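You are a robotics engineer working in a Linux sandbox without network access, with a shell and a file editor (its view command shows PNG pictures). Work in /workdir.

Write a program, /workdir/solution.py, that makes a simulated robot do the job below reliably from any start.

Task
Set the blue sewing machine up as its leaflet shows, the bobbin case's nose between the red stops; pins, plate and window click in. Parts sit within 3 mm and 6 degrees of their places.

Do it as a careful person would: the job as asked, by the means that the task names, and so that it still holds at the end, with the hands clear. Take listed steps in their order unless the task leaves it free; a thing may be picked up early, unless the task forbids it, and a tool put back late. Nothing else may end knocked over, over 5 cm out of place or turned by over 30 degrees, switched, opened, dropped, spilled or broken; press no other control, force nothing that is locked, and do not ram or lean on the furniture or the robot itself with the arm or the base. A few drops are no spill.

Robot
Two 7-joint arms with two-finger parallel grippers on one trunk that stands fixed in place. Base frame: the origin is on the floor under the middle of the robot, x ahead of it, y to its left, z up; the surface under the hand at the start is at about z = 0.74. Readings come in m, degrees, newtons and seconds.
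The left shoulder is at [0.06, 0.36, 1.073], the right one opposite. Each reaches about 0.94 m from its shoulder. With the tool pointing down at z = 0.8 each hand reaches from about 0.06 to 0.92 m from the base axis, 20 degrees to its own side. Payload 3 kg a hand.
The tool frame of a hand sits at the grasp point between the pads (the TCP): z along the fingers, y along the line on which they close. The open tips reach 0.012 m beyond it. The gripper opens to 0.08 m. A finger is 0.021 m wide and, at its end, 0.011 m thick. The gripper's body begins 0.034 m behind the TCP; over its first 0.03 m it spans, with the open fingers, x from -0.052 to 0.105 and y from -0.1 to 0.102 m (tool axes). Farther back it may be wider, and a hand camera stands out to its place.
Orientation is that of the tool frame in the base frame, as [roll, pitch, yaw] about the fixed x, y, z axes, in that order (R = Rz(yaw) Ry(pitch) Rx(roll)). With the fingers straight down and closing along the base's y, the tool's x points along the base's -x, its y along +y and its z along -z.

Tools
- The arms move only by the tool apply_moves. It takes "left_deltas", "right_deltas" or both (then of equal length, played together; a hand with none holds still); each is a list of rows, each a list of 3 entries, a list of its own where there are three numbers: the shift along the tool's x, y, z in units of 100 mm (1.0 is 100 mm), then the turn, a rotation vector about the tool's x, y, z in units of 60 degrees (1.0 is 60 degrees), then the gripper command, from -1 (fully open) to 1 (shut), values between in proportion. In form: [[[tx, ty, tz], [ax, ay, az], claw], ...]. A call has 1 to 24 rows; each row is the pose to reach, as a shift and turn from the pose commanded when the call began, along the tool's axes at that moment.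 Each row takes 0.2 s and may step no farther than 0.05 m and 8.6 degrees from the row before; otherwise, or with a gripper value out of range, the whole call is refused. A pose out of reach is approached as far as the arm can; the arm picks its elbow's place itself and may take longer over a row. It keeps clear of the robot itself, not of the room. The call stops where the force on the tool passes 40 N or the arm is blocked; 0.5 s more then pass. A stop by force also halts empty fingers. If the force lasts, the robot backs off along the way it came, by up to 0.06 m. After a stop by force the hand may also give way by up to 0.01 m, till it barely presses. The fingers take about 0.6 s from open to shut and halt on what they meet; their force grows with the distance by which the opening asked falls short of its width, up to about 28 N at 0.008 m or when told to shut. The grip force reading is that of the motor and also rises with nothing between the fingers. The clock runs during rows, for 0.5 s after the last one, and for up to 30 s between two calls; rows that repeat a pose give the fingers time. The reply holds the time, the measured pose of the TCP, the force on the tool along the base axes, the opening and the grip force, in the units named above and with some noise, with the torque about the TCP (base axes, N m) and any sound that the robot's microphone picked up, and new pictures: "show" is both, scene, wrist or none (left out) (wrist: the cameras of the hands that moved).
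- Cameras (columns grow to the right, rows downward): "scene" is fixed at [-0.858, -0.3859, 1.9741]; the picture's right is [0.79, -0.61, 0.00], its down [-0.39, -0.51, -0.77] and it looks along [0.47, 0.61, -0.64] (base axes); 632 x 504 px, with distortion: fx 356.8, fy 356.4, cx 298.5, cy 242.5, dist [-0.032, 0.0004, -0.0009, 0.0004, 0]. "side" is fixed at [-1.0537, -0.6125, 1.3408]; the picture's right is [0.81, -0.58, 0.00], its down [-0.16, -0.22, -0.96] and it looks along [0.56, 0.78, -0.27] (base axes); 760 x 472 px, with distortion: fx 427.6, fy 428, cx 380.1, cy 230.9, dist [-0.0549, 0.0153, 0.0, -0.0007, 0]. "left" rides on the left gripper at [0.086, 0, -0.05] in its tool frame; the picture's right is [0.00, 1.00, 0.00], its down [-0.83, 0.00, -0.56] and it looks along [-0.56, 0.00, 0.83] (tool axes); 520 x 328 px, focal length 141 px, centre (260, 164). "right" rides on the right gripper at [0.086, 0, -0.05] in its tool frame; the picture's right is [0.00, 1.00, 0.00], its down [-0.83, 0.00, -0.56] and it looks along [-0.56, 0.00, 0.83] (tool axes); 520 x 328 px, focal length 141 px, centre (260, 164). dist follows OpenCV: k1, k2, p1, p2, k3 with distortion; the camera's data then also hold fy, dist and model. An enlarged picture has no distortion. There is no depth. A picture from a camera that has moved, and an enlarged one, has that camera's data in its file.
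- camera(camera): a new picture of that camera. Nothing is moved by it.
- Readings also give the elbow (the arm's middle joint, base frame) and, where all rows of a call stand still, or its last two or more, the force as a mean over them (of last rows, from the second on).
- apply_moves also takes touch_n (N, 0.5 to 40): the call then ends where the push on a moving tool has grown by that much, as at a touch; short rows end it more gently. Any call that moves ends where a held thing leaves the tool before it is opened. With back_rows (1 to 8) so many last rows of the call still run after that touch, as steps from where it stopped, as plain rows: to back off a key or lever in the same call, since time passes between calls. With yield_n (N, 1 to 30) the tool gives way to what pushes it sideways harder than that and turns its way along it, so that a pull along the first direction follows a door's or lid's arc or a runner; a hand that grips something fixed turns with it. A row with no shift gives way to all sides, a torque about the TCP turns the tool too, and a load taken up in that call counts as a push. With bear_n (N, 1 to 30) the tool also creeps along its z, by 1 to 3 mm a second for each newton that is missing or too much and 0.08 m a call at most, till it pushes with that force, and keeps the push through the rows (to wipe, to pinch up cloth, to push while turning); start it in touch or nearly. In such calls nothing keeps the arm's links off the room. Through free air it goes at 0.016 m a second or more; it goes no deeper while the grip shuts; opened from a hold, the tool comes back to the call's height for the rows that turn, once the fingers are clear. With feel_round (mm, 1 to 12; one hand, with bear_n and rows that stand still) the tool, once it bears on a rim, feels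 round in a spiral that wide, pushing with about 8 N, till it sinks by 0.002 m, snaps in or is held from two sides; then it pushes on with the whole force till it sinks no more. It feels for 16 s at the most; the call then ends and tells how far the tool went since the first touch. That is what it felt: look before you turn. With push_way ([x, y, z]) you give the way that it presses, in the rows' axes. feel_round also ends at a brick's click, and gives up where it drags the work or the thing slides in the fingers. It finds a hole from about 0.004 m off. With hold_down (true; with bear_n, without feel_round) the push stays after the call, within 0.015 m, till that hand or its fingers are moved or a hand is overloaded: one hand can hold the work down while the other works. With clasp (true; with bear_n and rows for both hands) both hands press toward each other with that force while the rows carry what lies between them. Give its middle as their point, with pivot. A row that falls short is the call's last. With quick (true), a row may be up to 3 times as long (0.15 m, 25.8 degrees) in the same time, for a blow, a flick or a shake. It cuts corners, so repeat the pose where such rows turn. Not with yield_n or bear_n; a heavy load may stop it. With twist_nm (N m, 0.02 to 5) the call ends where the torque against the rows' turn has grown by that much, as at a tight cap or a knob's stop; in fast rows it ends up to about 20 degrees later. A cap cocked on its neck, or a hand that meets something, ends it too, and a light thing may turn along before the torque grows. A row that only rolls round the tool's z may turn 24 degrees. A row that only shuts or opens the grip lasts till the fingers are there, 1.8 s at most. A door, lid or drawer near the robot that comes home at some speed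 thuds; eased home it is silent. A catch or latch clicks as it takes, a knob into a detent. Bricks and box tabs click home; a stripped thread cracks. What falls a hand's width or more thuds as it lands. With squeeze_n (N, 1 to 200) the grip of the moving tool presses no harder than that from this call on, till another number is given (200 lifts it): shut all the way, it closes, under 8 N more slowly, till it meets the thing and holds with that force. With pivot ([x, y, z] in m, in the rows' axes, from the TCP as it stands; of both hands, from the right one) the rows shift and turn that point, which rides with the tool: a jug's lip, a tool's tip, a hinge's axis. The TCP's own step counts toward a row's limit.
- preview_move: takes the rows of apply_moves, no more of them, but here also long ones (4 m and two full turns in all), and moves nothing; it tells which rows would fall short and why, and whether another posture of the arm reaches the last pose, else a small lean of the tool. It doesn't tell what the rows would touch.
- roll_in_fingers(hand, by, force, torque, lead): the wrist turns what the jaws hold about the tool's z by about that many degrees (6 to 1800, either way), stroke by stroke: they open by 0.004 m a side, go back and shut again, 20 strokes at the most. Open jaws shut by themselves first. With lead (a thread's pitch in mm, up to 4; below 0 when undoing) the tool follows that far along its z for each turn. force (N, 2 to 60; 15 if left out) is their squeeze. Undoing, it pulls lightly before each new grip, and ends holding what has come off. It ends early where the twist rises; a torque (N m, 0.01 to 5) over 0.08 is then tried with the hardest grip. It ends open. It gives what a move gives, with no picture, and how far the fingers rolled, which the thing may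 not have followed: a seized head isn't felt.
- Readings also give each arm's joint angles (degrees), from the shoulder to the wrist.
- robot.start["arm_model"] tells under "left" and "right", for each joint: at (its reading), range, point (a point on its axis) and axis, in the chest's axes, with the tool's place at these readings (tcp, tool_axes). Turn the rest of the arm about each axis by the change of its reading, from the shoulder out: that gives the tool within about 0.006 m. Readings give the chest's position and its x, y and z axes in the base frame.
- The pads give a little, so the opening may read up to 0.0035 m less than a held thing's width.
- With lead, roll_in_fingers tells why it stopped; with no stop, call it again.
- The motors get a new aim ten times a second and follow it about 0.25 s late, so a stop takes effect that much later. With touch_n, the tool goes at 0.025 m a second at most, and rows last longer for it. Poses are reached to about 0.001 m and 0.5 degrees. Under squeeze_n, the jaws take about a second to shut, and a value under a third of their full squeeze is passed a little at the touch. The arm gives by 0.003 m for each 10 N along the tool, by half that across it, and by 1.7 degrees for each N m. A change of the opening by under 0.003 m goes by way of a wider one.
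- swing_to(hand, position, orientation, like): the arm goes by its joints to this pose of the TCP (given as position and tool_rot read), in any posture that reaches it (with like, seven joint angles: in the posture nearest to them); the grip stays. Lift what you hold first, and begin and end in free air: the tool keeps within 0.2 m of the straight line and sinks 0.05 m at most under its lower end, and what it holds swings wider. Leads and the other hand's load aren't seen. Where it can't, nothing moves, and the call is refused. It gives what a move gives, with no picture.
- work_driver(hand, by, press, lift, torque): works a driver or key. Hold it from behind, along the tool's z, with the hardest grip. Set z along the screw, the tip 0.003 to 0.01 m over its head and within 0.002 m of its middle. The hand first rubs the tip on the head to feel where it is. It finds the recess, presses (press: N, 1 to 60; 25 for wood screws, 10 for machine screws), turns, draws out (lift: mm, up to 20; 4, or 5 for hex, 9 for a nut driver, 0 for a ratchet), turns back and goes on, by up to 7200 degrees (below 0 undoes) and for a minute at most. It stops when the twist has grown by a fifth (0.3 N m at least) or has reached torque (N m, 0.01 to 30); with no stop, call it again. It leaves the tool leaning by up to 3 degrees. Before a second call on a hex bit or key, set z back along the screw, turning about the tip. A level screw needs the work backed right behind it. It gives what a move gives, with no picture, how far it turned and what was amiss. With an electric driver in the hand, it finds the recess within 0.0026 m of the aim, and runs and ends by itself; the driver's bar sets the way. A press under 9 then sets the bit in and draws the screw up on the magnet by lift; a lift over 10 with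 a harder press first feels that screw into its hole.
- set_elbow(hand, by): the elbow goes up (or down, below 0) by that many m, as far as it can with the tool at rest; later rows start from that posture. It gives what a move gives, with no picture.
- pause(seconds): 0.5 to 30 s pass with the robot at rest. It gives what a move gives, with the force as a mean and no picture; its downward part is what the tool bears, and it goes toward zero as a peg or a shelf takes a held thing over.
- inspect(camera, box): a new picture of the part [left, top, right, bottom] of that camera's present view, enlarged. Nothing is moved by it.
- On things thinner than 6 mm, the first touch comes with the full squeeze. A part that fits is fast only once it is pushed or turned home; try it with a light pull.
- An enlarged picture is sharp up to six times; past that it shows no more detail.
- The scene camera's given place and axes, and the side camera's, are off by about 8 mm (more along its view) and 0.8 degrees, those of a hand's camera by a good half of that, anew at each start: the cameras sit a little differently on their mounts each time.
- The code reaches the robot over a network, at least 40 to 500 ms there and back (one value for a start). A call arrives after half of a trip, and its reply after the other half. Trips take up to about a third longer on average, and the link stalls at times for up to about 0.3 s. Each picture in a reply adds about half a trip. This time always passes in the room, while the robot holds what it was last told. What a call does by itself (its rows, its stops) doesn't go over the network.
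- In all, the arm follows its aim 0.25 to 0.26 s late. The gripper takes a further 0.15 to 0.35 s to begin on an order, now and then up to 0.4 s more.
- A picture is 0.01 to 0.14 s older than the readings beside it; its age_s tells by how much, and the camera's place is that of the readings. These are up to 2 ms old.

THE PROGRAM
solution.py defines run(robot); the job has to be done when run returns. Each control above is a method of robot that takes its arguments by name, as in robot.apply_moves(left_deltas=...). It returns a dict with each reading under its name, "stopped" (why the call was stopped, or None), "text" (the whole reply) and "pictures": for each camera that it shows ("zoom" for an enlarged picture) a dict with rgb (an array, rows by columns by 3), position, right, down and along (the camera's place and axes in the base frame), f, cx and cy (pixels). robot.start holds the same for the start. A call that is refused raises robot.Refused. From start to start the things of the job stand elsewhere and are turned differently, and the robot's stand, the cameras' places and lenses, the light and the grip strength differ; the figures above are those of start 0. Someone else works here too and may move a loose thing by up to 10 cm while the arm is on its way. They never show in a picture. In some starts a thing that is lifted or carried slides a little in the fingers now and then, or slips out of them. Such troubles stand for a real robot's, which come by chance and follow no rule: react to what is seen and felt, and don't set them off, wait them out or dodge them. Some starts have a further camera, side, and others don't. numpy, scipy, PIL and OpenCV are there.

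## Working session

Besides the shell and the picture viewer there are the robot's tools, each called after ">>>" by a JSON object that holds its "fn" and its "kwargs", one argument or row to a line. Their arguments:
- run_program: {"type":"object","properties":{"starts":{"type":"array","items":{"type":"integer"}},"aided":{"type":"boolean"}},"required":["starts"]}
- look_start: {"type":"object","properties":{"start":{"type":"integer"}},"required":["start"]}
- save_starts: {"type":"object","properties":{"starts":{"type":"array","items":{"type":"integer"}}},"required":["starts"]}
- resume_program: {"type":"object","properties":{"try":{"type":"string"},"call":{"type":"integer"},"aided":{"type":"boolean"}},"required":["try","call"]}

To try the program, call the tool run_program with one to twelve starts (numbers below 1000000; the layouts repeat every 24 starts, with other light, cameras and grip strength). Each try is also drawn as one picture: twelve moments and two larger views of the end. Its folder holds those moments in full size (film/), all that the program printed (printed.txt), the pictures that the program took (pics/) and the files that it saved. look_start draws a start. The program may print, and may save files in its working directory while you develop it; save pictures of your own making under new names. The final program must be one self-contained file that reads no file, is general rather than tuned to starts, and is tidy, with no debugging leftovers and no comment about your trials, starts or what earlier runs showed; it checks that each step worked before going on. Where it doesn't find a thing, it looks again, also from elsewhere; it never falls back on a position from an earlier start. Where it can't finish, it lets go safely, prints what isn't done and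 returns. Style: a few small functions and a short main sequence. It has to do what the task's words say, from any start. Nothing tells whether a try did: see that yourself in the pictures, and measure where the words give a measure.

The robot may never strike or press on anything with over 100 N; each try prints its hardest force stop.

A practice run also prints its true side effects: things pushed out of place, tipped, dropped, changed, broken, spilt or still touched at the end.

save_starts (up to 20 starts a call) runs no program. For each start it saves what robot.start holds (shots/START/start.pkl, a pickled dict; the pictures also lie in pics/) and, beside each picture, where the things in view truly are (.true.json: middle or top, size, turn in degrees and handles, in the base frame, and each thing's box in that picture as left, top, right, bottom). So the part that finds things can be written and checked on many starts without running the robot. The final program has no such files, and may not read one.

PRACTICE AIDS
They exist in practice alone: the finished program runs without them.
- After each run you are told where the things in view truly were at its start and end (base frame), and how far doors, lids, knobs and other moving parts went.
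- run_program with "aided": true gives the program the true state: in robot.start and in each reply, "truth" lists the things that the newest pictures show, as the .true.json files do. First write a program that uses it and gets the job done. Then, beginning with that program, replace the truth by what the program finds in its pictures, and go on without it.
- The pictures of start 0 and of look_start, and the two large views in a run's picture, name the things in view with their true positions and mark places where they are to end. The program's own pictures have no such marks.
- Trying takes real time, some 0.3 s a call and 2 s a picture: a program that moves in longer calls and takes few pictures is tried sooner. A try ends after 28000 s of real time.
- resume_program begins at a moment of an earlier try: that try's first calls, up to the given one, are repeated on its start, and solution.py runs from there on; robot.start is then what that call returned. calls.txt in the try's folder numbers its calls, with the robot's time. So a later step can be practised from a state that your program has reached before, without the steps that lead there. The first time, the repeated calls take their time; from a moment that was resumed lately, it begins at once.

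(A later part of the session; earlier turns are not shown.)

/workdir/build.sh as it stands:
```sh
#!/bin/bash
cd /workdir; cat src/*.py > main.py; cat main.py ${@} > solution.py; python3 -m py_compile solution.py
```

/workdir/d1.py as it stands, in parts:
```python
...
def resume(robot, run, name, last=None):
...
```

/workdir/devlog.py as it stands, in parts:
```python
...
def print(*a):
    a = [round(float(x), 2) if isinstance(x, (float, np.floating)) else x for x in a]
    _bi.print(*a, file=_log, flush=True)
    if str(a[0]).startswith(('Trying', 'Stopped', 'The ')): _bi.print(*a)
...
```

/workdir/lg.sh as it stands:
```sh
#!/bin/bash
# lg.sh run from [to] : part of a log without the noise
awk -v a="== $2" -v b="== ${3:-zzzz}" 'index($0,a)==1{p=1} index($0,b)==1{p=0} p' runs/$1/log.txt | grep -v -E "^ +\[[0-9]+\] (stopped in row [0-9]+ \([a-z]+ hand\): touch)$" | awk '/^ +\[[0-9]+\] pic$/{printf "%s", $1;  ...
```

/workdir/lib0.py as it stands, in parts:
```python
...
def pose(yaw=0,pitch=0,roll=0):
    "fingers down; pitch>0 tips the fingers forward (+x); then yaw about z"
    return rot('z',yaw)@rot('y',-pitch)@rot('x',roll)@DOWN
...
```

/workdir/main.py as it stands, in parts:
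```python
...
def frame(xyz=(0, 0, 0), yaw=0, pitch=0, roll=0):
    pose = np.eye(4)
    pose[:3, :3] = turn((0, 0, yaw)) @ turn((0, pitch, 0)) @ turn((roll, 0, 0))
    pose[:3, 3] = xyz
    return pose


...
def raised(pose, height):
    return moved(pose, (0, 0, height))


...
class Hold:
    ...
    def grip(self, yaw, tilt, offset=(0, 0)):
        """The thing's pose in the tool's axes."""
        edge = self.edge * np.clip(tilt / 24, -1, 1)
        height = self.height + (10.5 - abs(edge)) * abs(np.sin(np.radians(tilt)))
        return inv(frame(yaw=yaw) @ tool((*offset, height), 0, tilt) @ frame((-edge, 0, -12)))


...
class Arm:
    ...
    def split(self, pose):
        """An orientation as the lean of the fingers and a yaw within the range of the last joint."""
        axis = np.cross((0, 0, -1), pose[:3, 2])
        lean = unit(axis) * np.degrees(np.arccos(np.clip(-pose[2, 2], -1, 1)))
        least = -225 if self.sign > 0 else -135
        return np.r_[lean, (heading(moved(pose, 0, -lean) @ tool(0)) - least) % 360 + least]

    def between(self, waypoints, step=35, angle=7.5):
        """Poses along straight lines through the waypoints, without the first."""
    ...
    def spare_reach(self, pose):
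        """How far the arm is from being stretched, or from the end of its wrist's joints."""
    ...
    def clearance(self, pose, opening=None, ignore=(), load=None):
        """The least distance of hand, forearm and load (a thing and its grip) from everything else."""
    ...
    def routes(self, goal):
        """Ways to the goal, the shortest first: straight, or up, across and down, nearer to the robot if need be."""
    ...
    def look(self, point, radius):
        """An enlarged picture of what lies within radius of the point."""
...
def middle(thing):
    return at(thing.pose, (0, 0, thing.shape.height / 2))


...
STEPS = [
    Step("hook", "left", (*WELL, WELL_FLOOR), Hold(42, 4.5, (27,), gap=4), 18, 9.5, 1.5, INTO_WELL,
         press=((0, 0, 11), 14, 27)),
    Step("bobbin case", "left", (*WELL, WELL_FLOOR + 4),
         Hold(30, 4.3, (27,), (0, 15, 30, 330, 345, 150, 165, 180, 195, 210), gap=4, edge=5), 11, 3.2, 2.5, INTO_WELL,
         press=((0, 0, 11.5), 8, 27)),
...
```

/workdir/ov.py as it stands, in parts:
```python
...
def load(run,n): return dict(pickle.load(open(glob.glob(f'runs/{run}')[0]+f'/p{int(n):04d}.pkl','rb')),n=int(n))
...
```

>>> {"fn": "run_program", "kwargs": {
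  "starts": [0,2,3,5]
}}

```text
start 0: the program ran to its end; ended at 437 s after 257 calls; force stops 0; side effects: none; picture: runs/032_start0/film.png
truly, at the start (base frame, m): rotary hook middle [0.564, 0.068, 0.746], turned -2.0 degrees; bobbin case middle [0.568, 0.171, 0.746], turned 163.0 degrees; wound bobbin middle [0.561, 0.228, 0.746], turned -105.0 degrees; bare bobbin middle [0.564, 0.324, 0.746], turned -115.0 degrees; flat-bed attachment middle [0.812, 0.263, 0.766], turned 92.0 degrees; spool felt middle [0.69, 0.18, 0.755], turned -90.0 degrees; spool felt middle [0.69, 0.11, 0.755], turned -90.0 degrees; sewing cone middle [0.804, 0.398, 0.788], turned 13.0 degrees; thread spool middle [0.712, 0.015, 0.768], turned 77.0 degrees; spool holder middle [0.63, 0.004, 0.746], turned -112.0 degrees; hook plate middle [0.69, 0.315, 0.755], turned -90.0 degrees; bobbin window middle [0.69, 0.235, 0.758], turned -90.0 degrees; spool pin middle [0.837, 0.102, 0.793], turned -86.0 degrees; spool pin middle [0.84, 0.047, 0.793], turned -86.0 degrees; blue sewing machine stitch dial middle [0.665, -0.312, 0.875], turned to 0.0 degrees (shut 0.0, open 240.0); blue sewing machine handwheel middle [0.708, -0.374, 0.925], turned to 0.0 degrees (shut 0.0, open 360.0)
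truly, at the end (base frame, m): rotary hook middle [0.64, -0.094, 0.793], turned -3.0 degrees; bobbin case middle [0.645, -0.094, 0.797], turned -90.0 degrees; wound bobbin middle [0.64, -0.095, 0.8], turned -135.0 degrees; bare bobbin middle [0.564, 0.324, 0.746], turned -115.0 degrees; flat-bed attachment middle [0.812, 0.263, 0.766], turned 92.0 degrees; spool felt middle [0.69, 0.18, 0.755], turned -90.0 degrees; spool felt middle [0.69, 0.11, 0.755], turned -90.0 degrees; sewing cone middle [0.804, 0.398, 0.788], turned 13.0 degrees; thread spool middle [0.712, 0.015, 0.768], turned 77.0 degrees; spool holder middle [0.63, 0.004, 0.746], turned -112.0 degrees; hook plate middle [0.64, -0.095, 0.81], turned -90.0 degrees; bobbin window middle [0.64, -0.095, 0.815], turned -90.0 degrees; spool pin middle [0.837, 0.102, 0.793], turned -86.0 degrees; spool pin middle [0.84, 0.047, 0.793], turned -86.0 degrees; blue sewing machine handwheel middle [0.708, -0.374, 0.925], turned to -0.0 degrees (shut 0.0, open 360.0); blue sewing machine stitch dial middle [0.665, -0.312, 0.875], turned to 0.0 degrees (shut 0.0, open 240.0)
truly, parts that move: blue sewing machine stitch dial turns from 0 (shut) to 240 (open) degrees: 0 at the start, 0 to 0 on the way, 0 at the end; blue sewing machine handwheel turns from 0 (shut) to 360 (open) degrees: 0 at the start, 0 to 0 on the way, -0 at the end
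Trying again: the window is not home.
Trying again: the window is not home.
Trying again: the window is not home.
Trying again: the window is not home.
Trying again: the window is not home.
Stopped: the window could not be fitted. Not fitted: window, attachment, right pin, left pin, left felt, right felt, spool, cone, bare bobbin, spool holder.

start 2: the program ran to its end; ended at 507 s after 282 calls; force stops 0; side effects: none; picture: runs/032_start2/film.png
truly, at the start (base frame, m): rotary hook middle [0.701, 0.024, 0.746], turned -75.0 degrees; bobbin case middle [0.557, 0.128, 0.746], turned -54.0 degrees; wound bobbin middle [0.54, 0.19, 0.746], turned -123.0 degrees; bare bobbin middle [0.528, 0.259, 0.746], turned -19.0 degrees; flat-bed attachment middle [0.813, 0.357, 0.766], turned 57.0 degrees; spool felt middle [0.696, 0.197, 0.755], turned -91.0 degrees; spool felt middle [0.696, 0.127, 0.755], turned -91.0 degrees; sewing cone middle [0.561, 0.398, 0.788], turned -168.0 degrees; thread spool middle [0.514, -0.009, 0.768], turned 167.0 degrees; spool holder middle [0.621, 0.031, 0.746], turned 32.0 degrees; hook plate middle [0.698, 0.332, 0.755], turned -91.0 degrees; bobbin window middle [0.697, 0.252, 0.758], turned -91.0 degrees; spool pin middle [0.833, 0.081, 0.793], turned -105.0 degrees; spool pin middle [0.819, 0.028, 0.793], turned -105.0 degrees; blue sewing machine stitch dial middle [0.665, -0.312, 0.875], turned to 0.0 degrees (shut 0.0, open 240.0); blue sewing machine middle [0.658, -0.2, 0.869], turned -90.0 degrees
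truly, at the end (base frame, m): rotary hook middle [0.64, -0.096, 0.793], turned 75.0 degrees; bobbin case middle [0.646, -0.096, 0.797], turned -90.0 degrees; wound bobbin middle [0.641, -0.095, 0.8], turned -158.0 degrees; bare bobbin middle [0.528, 0.259, 0.746], turned -19.0 degrees; flat-bed attachment middle [0.814, 0.358, 0.766], turned 57.0 degrees; spool felt middle [0.696, 0.197, 0.755], turned -91.0 degrees; spool felt middle [0.696, 0.127, 0.755], turned -91.0 degrees; sewing cone middle [0.561, 0.398, 0.788], turned -168.0 degrees; thread spool middle [0.514, -0.009, 0.768], turned 167.0 degrees; spool holder middle [0.621, 0.031, 0.746], turned 32.0 degrees; hook plate middle [0.64, -0.095, 0.81], turned -90.0 degrees; bobbin window middle [0.64, -0.095, 0.815], turned 90.0 degrees; spool pin middle [0.833, 0.081, 0.793], turned -105.0 degrees; spool pin middle [0.819, 0.028, 0.793], turned -105.0 degrees; blue sewing machine handwheel middle [0.708, -0.374, 0.925], turned to -0.0 degrees (shut 0.0, open 360.0); blue sewing machine stitch dial middle [0.665, -0.312, 0.875], turned to 0.0 degrees (shut 0.0, open 240.0)
truly, parts that move: blue sewing machine stitch dial turns from 0 (shut) to 240 (open) degrees: 0 at the start, 0 to 0 on the way, 0 at the end; blue sewing machine handwheel turns from 0 (shut) to 360 (open) degrees: 0 at the start, 0 to 0 on the way, -0 at the end
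Trying again: the left hand has no clear way to [640. -95. 843.].
Trying again: the window is not home.
Trying again: the window is not home.
Trying again: the window is not home.
Trying again: the window is not home.
Trying again: the window is not home.
Stopped: the window could not be fitted. Not fitted: window, attachment, right pin, left pin, left felt, right felt, spool, cone, bare bobbin, spool holder.

start 3: the program ran to its end; ended at 471 s after 260 calls; force stops 1, the hardest at 40 N; side effects: none; picture: runs/032_start3/film.png
truly, at the start (base frame, m): rotary hook middle [0.519, 0.085, 0.746], turned -6.0 degrees; bobbin case middle [0.577, 0.064, 0.746], turned -169.0 degrees; wound bobbin middle [0.596, 0.196, 0.746], turned -100.0 degrees; bare bobbin middle [0.607, 0.25, 0.746], turned -116.0 degrees; flat-bed attachment middle [0.535, 0.307, 0.766], turned 88.0 degrees; spool felt middle [0.682, 0.254, 0.755], turned -87.0 degrees; spool felt middle [0.685, 0.184, 0.755], turned -87.0 degrees; sewing cone middle [0.827, 0.391, 0.788], turned 163.0 degrees; thread spool middle [0.678, 0.07, 0.768], turned 73.0 degrees; spool holder middle [0.822, 0.199, 0.746], turned -157.0 degrees; hook plate middle [0.675, 0.389, 0.755], turned -87.0 degrees; bobbin window middle [0.679, 0.309, 0.758], turned -87.0 degrees; spool pin middle [0.785, 0.129, 0.793], turned -62.0 degrees; spool pin middle [0.811, 0.081, 0.793], turned -62.0 degrees; blue sewing machine stitch dial middle [0.665, -0.262, 0.875], turned to 0.0 degrees (shut 0.0, open 240.0); blue sewing machine middle [0.658, -0.15, 0.869], turned -90.0 degrees
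truly, at the end (base frame, m): rotary hook middle [0.639, -0.046, 0.793], turned -5.0 degrees; bobbin case middle [0.645, -0.046, 0.797], turned -89.0 degrees; wound bobbin middle [0.64, -0.046, 0.8], turned -173.0 degrees; bare bobbin middle [0.607, 0.25, 0.746], turned -116.0 degrees; flat-bed attachment middle [0.535, 0.307, 0.766], turned 88.0 degrees; spool felt middle [0.682, 0.254, 0.755], turned -87.0 degrees; spool felt middle [0.685, 0.184, 0.755], turned -87.0 degrees; sewing cone middle [0.827, 0.391, 0.788], turned 163.0 degrees; thread spool middle [0.678, 0.07, 0.768], turned 73.0 degrees; spool holder middle [0.822, 0.199, 0.746], turned -157.0 degrees; hook plate middle [0.64, -0.045, 0.81], turned -90.0 degrees; bobbin window middle [0.64, -0.045, 0.815], turned 90.0 degrees; spool pin middle [0.785, 0.129, 0.793], turned -62.0 degrees; spool pin middle [0.811, 0.081, 0.793], turned -62.0 degrees; blue sewing machine handwheel middle [0.708, -0.324, 0.925], turned to -0.0 degrees (shut 0.0, open 360.0); blue sewing machine stitch dial middle [0.665, -0.262, 0.875], turned to 0.0 degrees (shut 0.0, open 240.0)
truly, parts that move: blue sewing machine stitch dial turns from 0 (shut) to 240 (open) degrees: 0 at the start, 0 to 0 on the way, 0 at the end; blue sewing machine handwheel turns from 0 (shut) to 360 (open) degrees: 0 at the start, 0 to 0 on the way, -0 at the end
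Trying again: the window is not home.
Trying again: the window is not home.
Trying again: the window is not home.
Trying again: the window is not home.
Trying again: the window is not home.
Stopped: the window could not be fitted. Not fitted: window, attachment, right pin, left pin, left felt, right felt, spool, cone, bare bobbin, spool holder.

start 5: the program ran to its end; ended at 902 s after 408 calls; force stops 0; side effects: none; picture: runs/032_start5/film.png
truly, at the start (base frame, m): rotary hook middle [0.632, -0.016, 0.746], turned 17.0 degrees; bobbin case middle [0.61, 0.12, 0.746], turned -162.0 degrees; wound bobbin middle [0.589, 0.199, 0.746], turned -102.0 degrees; bare bobbin middle [0.646, 0.26, 0.746], turned -23.0 degrees; flat-bed attachment middle [0.859, 0.255, 0.766], turned 102.0 degrees; spool felt middle [0.734, 0.174, 0.755], turned -94.0 degrees; spool felt middle [0.729, 0.104, 0.755], turned -94.0 degrees; sewing cone middle [0.59, 0.255, 0.788], turned 138.0 degrees; thread spool middle [0.699, -0.013, 0.768], turned 175.0 degrees; spool holder middle [0.561, -0.132, 0.746], turned 45.0 degrees; hook plate middle [0.744, 0.308, 0.755], turned -94.0 degrees; bobbin window middle [0.738, 0.229, 0.758], turned -94.0 degrees; spool pin middle [0.836, 0.052, 0.793], turned -85.0 degrees; spool pin middle [0.841, -0.002, 0.793], turned -85.0 degrees; blue sewing machine stitch dial middle [0.715, -0.362, 0.875], turned to 0.0 degrees (shut 0.0, open 240.0); blue sewing machine middle [0.708, -0.25, 0.869], turned -90.0 degrees
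truly, at the end (base frame, m): rotary hook middle [0.691, -0.145, 0.793], turned 0.0 degrees; bobbin case middle [0.696, -0.145, 0.797], turned -88.0 degrees; wound bobbin middle [0.691, -0.145, 0.8], turned -156.0 degrees; bare bobbin middle [0.646, 0.26, 0.746], turned -23.0 degrees; flat-bed attachment middle [0.859, 0.255, 0.766], turned 102.0 degrees; spool felt middle [0.734, 0.174, 0.755], turned -94.0 degrees; spool felt middle [0.729, 0.104, 0.755], turned -94.0 degrees; sewing cone middle [0.59, 0.255, 0.788], turned 138.0 degrees; thread spool middle [0.699, -0.013, 0.768], turned 175.0 degrees; spool holder middle [0.561, -0.132, 0.746], turned 45.0 degrees; hook plate middle [0.69, -0.145, 0.81], turned 90.0 degrees; bobbin window middle [0.69, -0.145, 0.815], turned -87.0 degrees; spool pin middle [0.836, 0.052, 0.793], turned -85.0 degrees; spool pin middle [0.841, -0.002, 0.793], turned -85.0 degrees; blue sewing machine handwheel middle [0.758, -0.424, 0.925], turned to 0.0 degrees (shut 0.0, open 360.0); blue sewing machine stitch dial middle [0.715, -0.362, 0.875], turned to 0.0 degrees (shut 0.0, open 240.0)
truly, parts that move: blue sewing machine stitch dial turns from 0 (shut) to 240 (open) degrees: 0 at the start, 0 to 0 on the way, 0 at the end; blue sewing machine handwheel turns from 0 (shut) to 360 (open) degrees: 0 at the start, 0 to 0 on the way, 0 at the end
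Trying again: the bobbin case does not go in.
Trying again: the window is not home.
Trying again: the fingers met something above the window.
Trying again: the fingers met something above the window.
Trying again: the fingers met something above the window.
Trying again: the window is not home.
Stopped: the window could not be fitted. Not fitted: window, attachment, right pin, left pin, left felt, right felt, spool, cone, bare bobbin, spool holder.
```

```bash
cd /workdir; ./sm.sh 032 | cut -c1-330; ./lg.sh 032_start0 window | head -22; grep -c . runs/032_start0/calls.txt; grep -n -i "heard" runs/03[012]*/log.txt | cut -c1-120
```

```text
-- 032_start0
hook       57 m(0.2,0.1,0;0;0.88) L(0.4,0,9.5) P(-0.8) 
bbin case  81 m(0.1,0.7,0;-0.5;0.81) L(-0.1,0.2,2.9) P(-0.4) 
nd bobbin 102 m(0.3,0.1,0;0;0.97) L(-0.3,0.7,6) P(0) 
plate     126 m(0.2,0.3,0;-0;0.97) h(0.4>0.6;0.4,0.6,-1.9) PUT m(-0.3,-0.4,0;0.3;0.98) L(0.8,0.5,5.4) SNAP P(0.6) 
window    160 m(1,0.2,0;0.5;0.95) PUT m(0.2,-0.4,0;0.5;0.9) SNAP L(0.1,0.1,0.2) P(1) P(1.3) P(1) !!the window is not home. m(-2.5,0.7,8.1;0;0.95) P(-6.6) !!the window is not home. m(-2.4,1.1,8.1;0;0.94) P(-5.9) !!the window is not home. m(-2.1,1.1,8;0;0.94) P(-6.1) !!the window is not home. m(-2.1,0.9,8;0;0.94) P(-6.6) !!the win
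end       257 
-- 032_start2
hook       58 m(-0.8,0.7,0;-0;0.67) !!the left hand has no clear way to [640. -95. 843.]. PUT s[ 508. -109. 740.] m(0.1,-1,0;0;0.87) L(-0.2,-0.4,10) P(-0.6) 
bbin case 108 m(1.1,-4.9,0;12;0.92) L(-0.1,-0.5,3.1) P(-0.7) 
nd bobbin 132 m(-0.1,-0.5,0;0;0.97) L(-0.4,-0.1,5.5) P(-0.5) 
plate     156 m(-0.6,0,0;-0.2;0.97) h(0.3>0.6;2.8,0.2,-3.3) PUT m(-2.2,-1.4,0;-0.4;0.97) L(-0.2,-0.1,5.3) SNAP P(0.5) 
window    196 m(-0.2,-0.1,0;0;0.95) SNAP L(0.3,0.2,0.6) P(1.3) P(1.1) POP P(1.1) !!the window is not home. m(-3,1.6,8.3;-0;0.94) P(-5.9) !!the window is not home. m(-3.3,1.7,7.7;-0;0.93) P(-6.1) !!the window is not home. m(-3.4,1.6,8.2;0;0.94) P(-6) !!the window is not home. m(-3.2,1.4,8.1;-0;0.94) P(-7) !!the window is not home
end       282 
-- 032_start3
hook       58 m(0.2,-0.8,0;0;0.88) L(0.6,-0.2,10) P(-0.4) 
bbin case  79 m(0.1,0.2,0;-0.5;0.75) L(0,-0,3.5) P(-0.6) 
nd bobbin 101 m(0.5,-0.3,0;-0;0.98) L(0.9,-0.7,5.2) P(-0.1) 
plate     125 m(-0.6,0.2,0;-0.2;0.97) h(0.6>0.7;-0,-0.1,0.7) PUT m(-0.6,-0.1,0;-0.2;0.97) L(-0,-0.1,6.5) SNAP FORCE L(-0.2,0.3,4) P(0.7) 
window    163 m(-0.4,0.8,0;-0;0.95) PUT m(0.4,-0.2,0;-1;0.91) SNAP L(0.5,0.8,0.6) P(1.1) P(1.1) P(1.1) !!the window is not home. m(-2.9,1.1,8.6;0.5;0.9) P(-7) !!the window is not home. m(-2.8,1.5,8.7;0.5;0.89) P(-5.6) !!the window is not home. m(-2.8,1.3,8.6;0.5;0.91) P(-6.7) !!the window is not home. m(-3,1.1,8.6;-0;0.92) P(-6.
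end       260 
-- 032_start5
hook       58 m(-0,0.4,0;0;0.86) L(0.3,-0.2,15.1) L(-7.8,5,4.7) P(2.3) P(1.7) P(-3.2) 
bbin case  92 m(-0.2,-0.2,0;-0.5;0.84) h(0.8>0.8;-0.2,-0.2,0.5) PUT m(-1.3,0,0;0;0.94) L(-0.1,0.7,10.8) L(-7.5,4.4,10.6) L(-5.5,1.1,6.9) !!the bobbin case does not go in. PUT s0.89 [559. -81. 740.] m(0.7,0.6,0;-0.5;0.69) h(0.7>0.8;0.2,0.1,0.1) PUT m(-1.7,-0.8,0;1;0.94) L(0,-0.2,8.3) L(-6.1,0.2,3.3) P(-0.4) 
nd bobbin 187 m(-0.3,0.1,0;0;0.98) L(0.6,-0.8,8.4) L(1.2,-2,4.6) P(-0.2) 
plate     212 m(-0.8,-0.4,0;0;0.97) h(0.3>0.7;0.1,0.1,0.9) PUT m(-0.9,-0.6,0;-0.4;0.98) L(1,0.1,4.5) SNAP P(0.4) 
window    255 m(0,-0.6,0;1;0.93) PUT m(0.6,-0.5,0;2;0.89) SNAP L(-0.5,0.3,0.6) P(1.3) P(1.1) P(1.1) !!the window is not home. m(-5.1,1.6,8.8;-1;0.8) m(2.9,-2,-6.3;-0;0.65) POP PUT m(4.7,1,0;0.5;0.82) !!the fingers met something above the window. s[ 561. -199. 740.] m(1.6,-0.7,0;0;0.86) !!the fingers met something above the windo
end       408 
== window: call 160, clock 252, cpu 78
  left way (0, 15, (0, 0)) 2.4 (0, 15, (0, 0)) 11.4
[163]  measure window [1.02 0.21 0.  ] 0.5 0.95
  width 20.8
  put down [ 0.63 -0.57  0.2 ]
  left way (0, 27, (0, 0)) 12.0 (0, 27, (0, 0)) 12
[178]  measure window [ 0.16 -0.36  0.  ] 0.5 0.9
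  width 20.9
   [191] heard: snap / stopped in row 7 (left hand): touch
  lowered [0.12 0.08 0.2 ]
  pressed [-0.34  0.08  1.02] 2
  pressed [-0.74 -0.32  1.32] 2
  pressed [ 0.06 -0.72  1.02] 2
Trying again: the window is not home.
[212]  measure window [-2.49  0.69  8.13] 0.0 0.95
  pressed [ 0.36  0.49 -6.61] 2
Trying again: the window is not home.
[222]  measure window [-2.43  1.13  8.05] 0.0 0.94
  pressed [ 0.19 -0.35 -5.93] 2
Trying again: the window is not home.
[233]  measure window [-2.1   1.1   7.99] 0.0 0.94
  pressed [-0.14 -0.42 -6.07] 2
257
runs/031_start0/log.txt:84:   [154] heard: snap / stopped in row 13 (left hand): touch
runs/031_start2/log.txt:111:   [195] the left tool went since the first touch: [0.0, 0.0009, -0.0004] / heard: snap / st
runs/031_start2/log.txt:114:   [197] the left tool went since the first touch: [-0.0092, 0.0048, -0.0013] / heard: pop /
runs/031_start3/log.txt:84:   [164] heard: snap / stopped in row 14 (left hand): touch
runs/032_start0/log.txt:74:   [159] heard: snap / stopped in row 14 (left hand): touch
runs/032_start0/log.txt:87:   [191] heard: snap / stopped in row 7 (left hand): touch
runs/032_start2/log.txt:81:   [195] heard: snap / stopped in row 13 (left hand): touch
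runs/032_start2/log.txt:88:   [215] heard: snap
runs/032_start2/log.txt:95:   [227] heard: pop
runs/032_start3/log.txt:74:   [155] the left tool went since the first touch: [-0.0002, 0.0013, 0.0005] / heard: snap / 
runs/032_start3/log.txt:89:   [194] heard: snap / stopped in row 7 (left hand): touch
runs/032_start5/log.txt:120:   [254] heard: snap / stopped in row 14 (left hand): touch
runs/032_start5/log.txt:133:   [288] heard: snap / stopped in row 1 (left hand): touch
runs/032_start5/log.txt:147:   [317] heard: pop
runs/032_start5/log.txt:184:   [392] heard: pop, snap
runs/032_start5/log.txt:185:   [395] heard: snap / stopped in row 10 (left hand): touch
```

```bash
cd /workdir; ./lg.sh 032_start5 hook "wound" | cut -c1-150 | head -40; sed -n 58,76p runs/032_start5/calls.txt | tr '\n' ';'; ./lg.sh 032_start2 hook bobbin | head -8; ./lg.sh 032_start3 plate window | tail -8
```

```text
== hook: call 58, clock 69, cpu 56
  left way (0, 27, (0, 0)) 12.0 (0, 27, (0, 0)) 12
[61]  measure hook [-0.03  0.42  0.  ] 0.0 0.86
  width 39.8
  lowered [ 0.27 -0.18 15.1 ]
   [76] the left tool went since the first touch: [-0.0078, 0.0036, -0.0026]
  lowered [-7.83  5.02  4.7 ]
  pressed [-0.11 -0.3   2.34] 0
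  pressed [ 0.29 -0.3   1.74] 0
  pressed [ 0.29 -0.6  -3.16] 0
== bobbin case: call 92, clock 179, cpu 60
  left way (330, -15, (0, 0)) 10.8 (330, -15, (0, 0)) 6.2
[95]  measure bobbin case [-0.18 -0.23  0.  ] -0.5 0.84
  width 28.9
[104]  held 28.9 agree 0.83 0.83 shift 0.42 [-0.21 -0.25  0.45] [-0.2  -0.34 -0.  ]
  put down [-0.22  0.07 -0.1 ]
  left way (0, 27, (0, 0)) 3.5 (0, 27, (0, 0)) 12
[111]  measure bobbin case [-1.34  0.    0.  ] 0.0 0.94
  width 29.0
  lowered [-0.14  0.74 10.8 ]
   [126] the left tool went since the first touch: [-0.0075, 0.0043, 0.0015]
  lowered [-7.54  4.44 10.6 ]
   [128] the left tool went since the first touch: [0.0014, -0.0051, -0.0039]
  lowered [-5.54  1.14  6.9 ]
Trying again: the bobbin case does not go in.
  put down [1.46 0.45 1.8 ]
[143]spot bobbin case 0.89 [559. -81. 740.]
  right way (150, -40, (0, 0)) 7.6 (150, -40, (0, 0)) 8.4
[146]  measure bobbin case [0.69 0.61 0.  ] -0.5 0.69
  width 28.9
[155]  held 28.9 agree 0.72 0.82 shift 0.57 [0.19 0.11 0.11] [1.78 3.05 0.01]
  put down [ 0.16  0.16 -0.06]
  left way (0, 27, (0, 0)) 3.5 (0, 27, (0, 0)) 12
[164]  measure bobbin case [-1.68 -0.75  0.  ] 1.0 0.94
  width 28.8
  lowered [ 0.02 -0.23  8.3 ]
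   [179] the left tool went since the first touch: [-0.0067, 0.001, -0.0046] / stopped in row 3 (left hand): it sank and bears again, or is held from 
  lowered [-6.08  0.17  3.3 ]
  pressed [ 0.49  1.1  -0.36] 0
58 69.0 s inspect;59 99.4 s preview_move;60 102.4 s apply_moves;61 102.7 s inspect;62 103.5 s preview_move;63 105.2 s apply_moves;64 107.8 s apply_moves;65 110.4 s apply_moves;66 112.5 s apply_moves;67 113.9 s apply_moves;68 115.3 s preview_move;69 118.4 s apply_moves;70 120.2 s apply_moves;71 122.8 s apply_moves;72 125.4 s apply_moves;73 128.0 s apply_moves;74 130.6 s apply_moves;75 132.7 s apply_moves;76 145.1 s apply_moves;== hook: call 58, clock 55, cpu 57
  left way (225, 27, (0, 0)) 4.8 (0, 27, (0, 0)) 12
[62]  measure hook [-0.82  0.67  0.  ] -0.0 0.67
  width 41.1
Trying again: the left hand has no clear way to [640. -95. 843.].
  put down [0.19 0.99 0.  ]
[82]spot hook 0.86 [ 508. -109.  740.]
  left way (30, 27, (0, 0)) 11.5 (0, 27, (0, 0)) 12
  put down [0.04 0.02 0.96]
  left way (0, 27, (0, 28)) 11.5 (0, 27, (0, 28)) 12
[144]  measure plate [-0.58 -0.09  0.  ] -0.2 0.97
  width 25.8
  lowered [-0.04 -0.13  6.5 ]
   [155] the left tool went since the first touch: [-0.0002, 0.0013, 0.0005] / heard: snap / stopped in row 3 (left hand): the force on the tool passed its limit at 40 N 
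  lowered [-0.24  0.27  4.  ]
  pressed [0.64 0.22 0.74] 1
```

```bash
cd /workdir; cat > d2.py <<'E'
def peek(arm, tag):
    t = arm.held; v = arm.look(middle(t), 32); p = _pk.load(open(f'p{arm.robot.n:04d}.pkl', 'rb'))
    tr = min(p['truth'], key=lambda x: norm(1000 * np.array(x['centre']) - middle(t)))
    print('  peek', tag, tr['name'], 1000 * np.array(tr['centre']) - middle(t), tr['yaw'], tr['tilt'], arm.width)
_close_on, _check = close_on, check_grip
def close_on(arm, *a): _close_on(arm, *a); peek(arm, 'closed')
def check_grip(arm): peek(arm, 'check'); _check(arm)
_let_go = let_go
def let_go(arm, *a): peek(arm, 'letgo'); _let_go(arm, *a)
def run(robot): resume(robot, '032_start5', 'hook', 'bobbin case')
E
./build.sh devlog.py d1.py d2.py
```

```text
(no output)
```

>>> {"fn": "resume_program", "kwargs": {
  "try": "032_start5",
  "call": 58,
  "aided": true
}}

```text
start 5: the program ran to its end; ended at 253 s after 87 calls; force stops 0; side effects: none; picture: runs/033_start5/film.png
truly, at the start (base frame, m): rotary hook middle [0.632, -0.016, 0.746], turned 17.0 degrees; bobbin case middle [0.61, 0.12, 0.746], turned -162.0 degrees; wound bobbin middle [0.589, 0.199, 0.746], turned -102.0 degrees; bare bobbin middle [0.646, 0.26, 0.746], turned -23.0 degrees; flat-bed attachment middle [0.859, 0.255, 0.766], turned 102.0 degrees; spool felt middle [0.734, 0.174, 0.755], turned -94.0 degrees; spool felt middle [0.729, 0.104, 0.755], turned -94.0 degrees; sewing cone middle [0.59, 0.255, 0.788], turned 138.0 degrees; thread spool middle [0.699, -0.013, 0.768], turned 175.0 degrees; spool holder middle [0.561, -0.132, 0.746], turned 45.0 degrees; hook plate middle [0.744, 0.308, 0.755], turned -94.0 degrees; bobbin window middle [0.738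, 0.229, 0.758], turned -94.0 degrees; spool pin middle [0.836, 0.052, 0.793], turned -85.0 degrees; spool pin middle [0.841, -0.002, 0.793], turned -85.0 degrees; blue sewing machine stitch dial middle [0.715, -0.362, 0.875], turned to 0.0 degrees (shut 0.0, open 240.0); blue sewing machine middle [0.708, -0.25, 0.869], turned -90.0 degrees
truly, at the end (base frame, m): rotary hook middle [0.69, -0.144, 0.793], turned -1.0 degrees; bobbin case middle [0.695, -0.145, 0.797], turned -92.0 degrees; wound bobbin middle [0.589, 0.199, 0.746], turned -102.0 degrees; bare bobbin middle [0.646, 0.26, 0.746], turned -23.0 degrees; flat-bed attachment middle [0.859, 0.255, 0.766], turned 102.0 degrees; spool felt middle [0.734, 0.174, 0.755], turned -94.0 degrees; spool felt middle [0.729, 0.104, 0.755], turned -94.0 degrees; sewing cone middle [0.59, 0.255, 0.788], turned 138.0 degrees; thread spool middle [0.699, -0.013, 0.768], turned 175.0 degrees; spool holder middle [0.561, -0.132, 0.746], turned 45.0 degrees; hook plate middle [0.744, 0.308, 0.755], turned -94.0 degrees; bobbin window middle [0.738, 0.229, 0.758], turned -94.0 degrees; spool pin middle [0.836, 0.052, 0.793], turned -85.0 degrees; spool pin middle [0.841, -0.002, 0.793], turned -85.0 degrees; blue sewing machine handwheel middle [0.758, -0.424, 0.925], turned to -0.0 degrees (shut 0.0, open 360.0); blue sewing machine stitch dial middle [0.715, -0.362, 0.875], turned to 0.0 degrees (shut 0.0, open 240.0)
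truly, parts that move: blue sewing machine stitch dial turns from 0 (shut) to 240 (open) degrees: 0 at the start, 0 to 0 on the way, 0 at the end; blue sewing machine handwheel turns from 0 (shut) to 360 (open) degrees: 0 at the start, 0 to 0 on the way, -0 at the end
```

```bash
cd /workdir; ./lg.sh 033_start5 hook | cut -c1-150
```

```text
== hook: call 58, clock 68, cpu 1
  left way (0, 27, (0, 0)) 12.0 (0, 27, (0, 0)) 12
[61]  measure hook [0.11 0.36 0.  ] 0.0 0.87
  width 40.0
[67]  peek closed rotary hook [0.38 0.41 0.5 ] 17.0 0 40.0
[71]  peek check rotary hook [0.78 0.59 0.3 ] 17.0 0 40.0
  lowered [ 0.91  0.03 15.2 ]
   [78] the left tool went since the first touch: [-0.0034, 0.0057, 0.0001]
  lowered [-1.99  6.43  7.1 ]
[80]  peek letgo rotary hook [-0.27  0.53  0.4 ] 17.0 0 40.2
  pressed [-0.31 -0.8   2.04] 0
  pressed [ 0.49 -0.2   0.84] 0
== bobbin case: call 91, clock 135, cpu 6
  left way (330, -15, (0, 0)) 10.8 (330, -15, (0, 0)) 6.2
[94]  measure bobbin case [-0.08 -0.04  0.  ] -0.5 0.76
  width 28.9
[100]  peek closed bobbin case [ 1.44 -4.92  0.25] -162.0 0 28.9
[104]  peek check bobbin case [5.68 0.29 0.35] -90.0 0 28.9
[105]  held 28.9 agree 0.58 0.88 shift 0.65 [-0.07 -0.33  0.7 ] [-0.08 -0.14 -0.  ]
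  put down [ 0.51 -1.14  0.6 ]
[108]  peek letgo bobbin case [ 5.03  0.91 -0.35] -90.0 0 28.9
  left way (0, 27, (0, 0)) 3.5 (0, 27, (0, 0)) 12
[113]  measure bobbin case [ 0.37 -0.7   0.  ] 0.0 0.92
  width 28.9
[119]  peek closed bobbin case [ 5.22 -0.5   0.25] -90.0 0 28.9
[123]  peek check bobbin case [ 5.8   0.47 -0.45] -90.0 0 28.9
  lowered [-0.13  0.23  8.5 ]
   [130] the left tool went since the first touch: [-0.0035, 0.0023, -0.0047] / stopped in row 3 (left hand): it sank and bears again, or is held from
  lowered [-2.73  2.13  3.6 ]
[132]  peek letgo bobbin case [ 6.28 -0.    0.65] -90.0 6 28.9
  pressed [-0.41  0.1   1.54] 0
  pressed [-0.21 -0.2  -0.46] 0
== end: call 145, clock 253, cpu 24
```

```bash
cd /workdir; grep -E "^(right|left) [0-9]" runs/032_start*/log.txt runs/031_start*/log.txt | cut -c1-150
```

```text
runs/032_start0/log.txt:right 6 [-0.22  0.49 -3.07  0.4  -0.32  0.14] [ 657.83 -200.15  740.  ] 0.09 0.09
runs/032_start0/log.txt:left 7 [ 0.96  4.02 -0.26  0.34 -0.18  0.33] [689.93 180.   753.  ] -0.56 0.15
runs/032_start2/log.txt:right 5 [ 5.35 -1.73  1.72 -0.01  0.14  0.12] [ 658.04 -200.29  740.  ] 0.1 0.06
runs/032_start2/log.txt:left 8 [-0.01 -0.15 -4.19  0.17  0.31  0.4 ] [696.41 196.69 753.  ] -0.3 0.12
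runs/032_start3/log.txt:right 5 [-4.3  -2.37  6.54  0.15  0.08 -0.19] [ 657.83 -150.58  740.  ] 0.21 0.1
runs/032_start3/log.txt:left 8 [-0.7  -7.22 -0.83 -0.39 -0.02  0.27] [681.67 254.01 753.  ] -0.27 0.18
runs/032_start5/log.txt:right 5 [-1.26 -0.45 -3.78  0.03 -0.29  0.55] [ 708.15 -250.02  740.  ] -0.09 0.07
runs/032_start5/log.txt:left 8 [ 0.29 -0.2  -7.49 -0.18  0.28 -0.34] [728.55 104.11 753.  ] 0.45 0.18
runs/031_start0/log.txt:right 6 [-0.76  0.45 -2.44  0.38 -0.21  0.36] [ 658.24 -199.94  739.84] -0.13 0.09
runs/031_start0/log.txt:left 7 [ 1.22  3.16  0.5   0.28 -0.19  0.26] [689.93 179.98 752.43] 3.14 0.12
runs/031_start2/log.txt:right 5 [ 4.92 -1.06  0.94 -0.02  0.22  0.18] [ 657.79 -200.44  741.46] 0.06 0.08
runs/031_start2/log.txt:left 7 [ 0.13  0.33 -3.77  0.3   0.21  0.64] [695.63 126.55 752.94] -0.16 0.12
runs/031_start3/log.txt:right 5 [-3.72 -1.95  6.66  0.24 -0.03 -0.06] [ 657.72 -150.13  740.54] 0.03 0.07
runs/031_start3/log.txt:left 8 [-0.28 -7.14 -0.22 -0.29 -0.06  0.37] [681.82 254.16 752.45] -0.33 0.17
runs/031_start5/log.txt:right 5 [-1.34  0.32 -4.51 -0.06 -0.23  0.38] [ 708.08 -250.23  741.39] 0.14 0.1
runs/031_start5/log.txt:left 8 [ 0.85 -0.62 -6.62 -0.15  0.17 -0.37] [733.86 173.97 752.1 ] 0.41 0.18
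```

```bash
cd /workdir; cat >> dbg.py <<'E'
def ck(run,name):
    import sys,types,main
    m=sys.modules.setdefault('sol',types.ModuleType('sol'))
    for c in ('Arm','Thing','Shape','Hold'): setattr(m,c,getattr(main,c))
    m._shape=lambda k:getattr(main,k)
    L,R,n=pickle.load(open(f'/workdir/runs/{run}/ck_{name}.pkl','rb')); return L,R,{t.name:t for t in L.things}
E
cat > t23.py <<'E'
from dbg import *
L,R,T=ck('032_start2','hook'); h=T['hook']; st=STEPS[0]
h.pose=h.pose@frame(yaw=225); L.grip=st.hold.grip(0,27); L.held=h; L.width=41; L.pose=raised(h.pose@inv(L.grip),40)
goal=raised(T['machine'].pose@frame(st.seat)@inv(L.grip),36)
print(L.split(L.pose),L.clearance(L.pose),L.clearance(goal),L.spare_reach(L.pose))
for r in L.routes(goal)[:40:3]:
    P=L.between([L.pose,*r],20,12); print(len(r),round(r[0][2,3]),round(min(L.clearance(p) for p in P)),round(min(L.spare_reach(p) for p in P)))
E
python3 t23.py; sed -n 58,68p runs/032_start2/calls.txt | tr '\n' ';'
```

```text
[ -19.09   19.09    0.   -135.  ] 12.332589856391108 6.745089582489186 36.48829411207157
1 843 -30 47
3 800 1 54
5 860 -4 38
3 800 4 55
5 860 -3 38
3 1040 -3 20
5 940 -3 37
3 1120 -6 42
3 1180 -3 -25
3 1180 -5 45
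5 1180 -3 -25
58 55.3 s inspect;59 85.4 s preview_move;60 90.8 s apply_moves;61 91.8 s apply_moves;62 91.9 s inspect;63 92.4 s preview_move;64 93.4 s apply_moves;65 95.8 s apply_moves;66 97.4 s apply_moves;67 98.6 s apply_moves;68 105.2 s preview_move;
```

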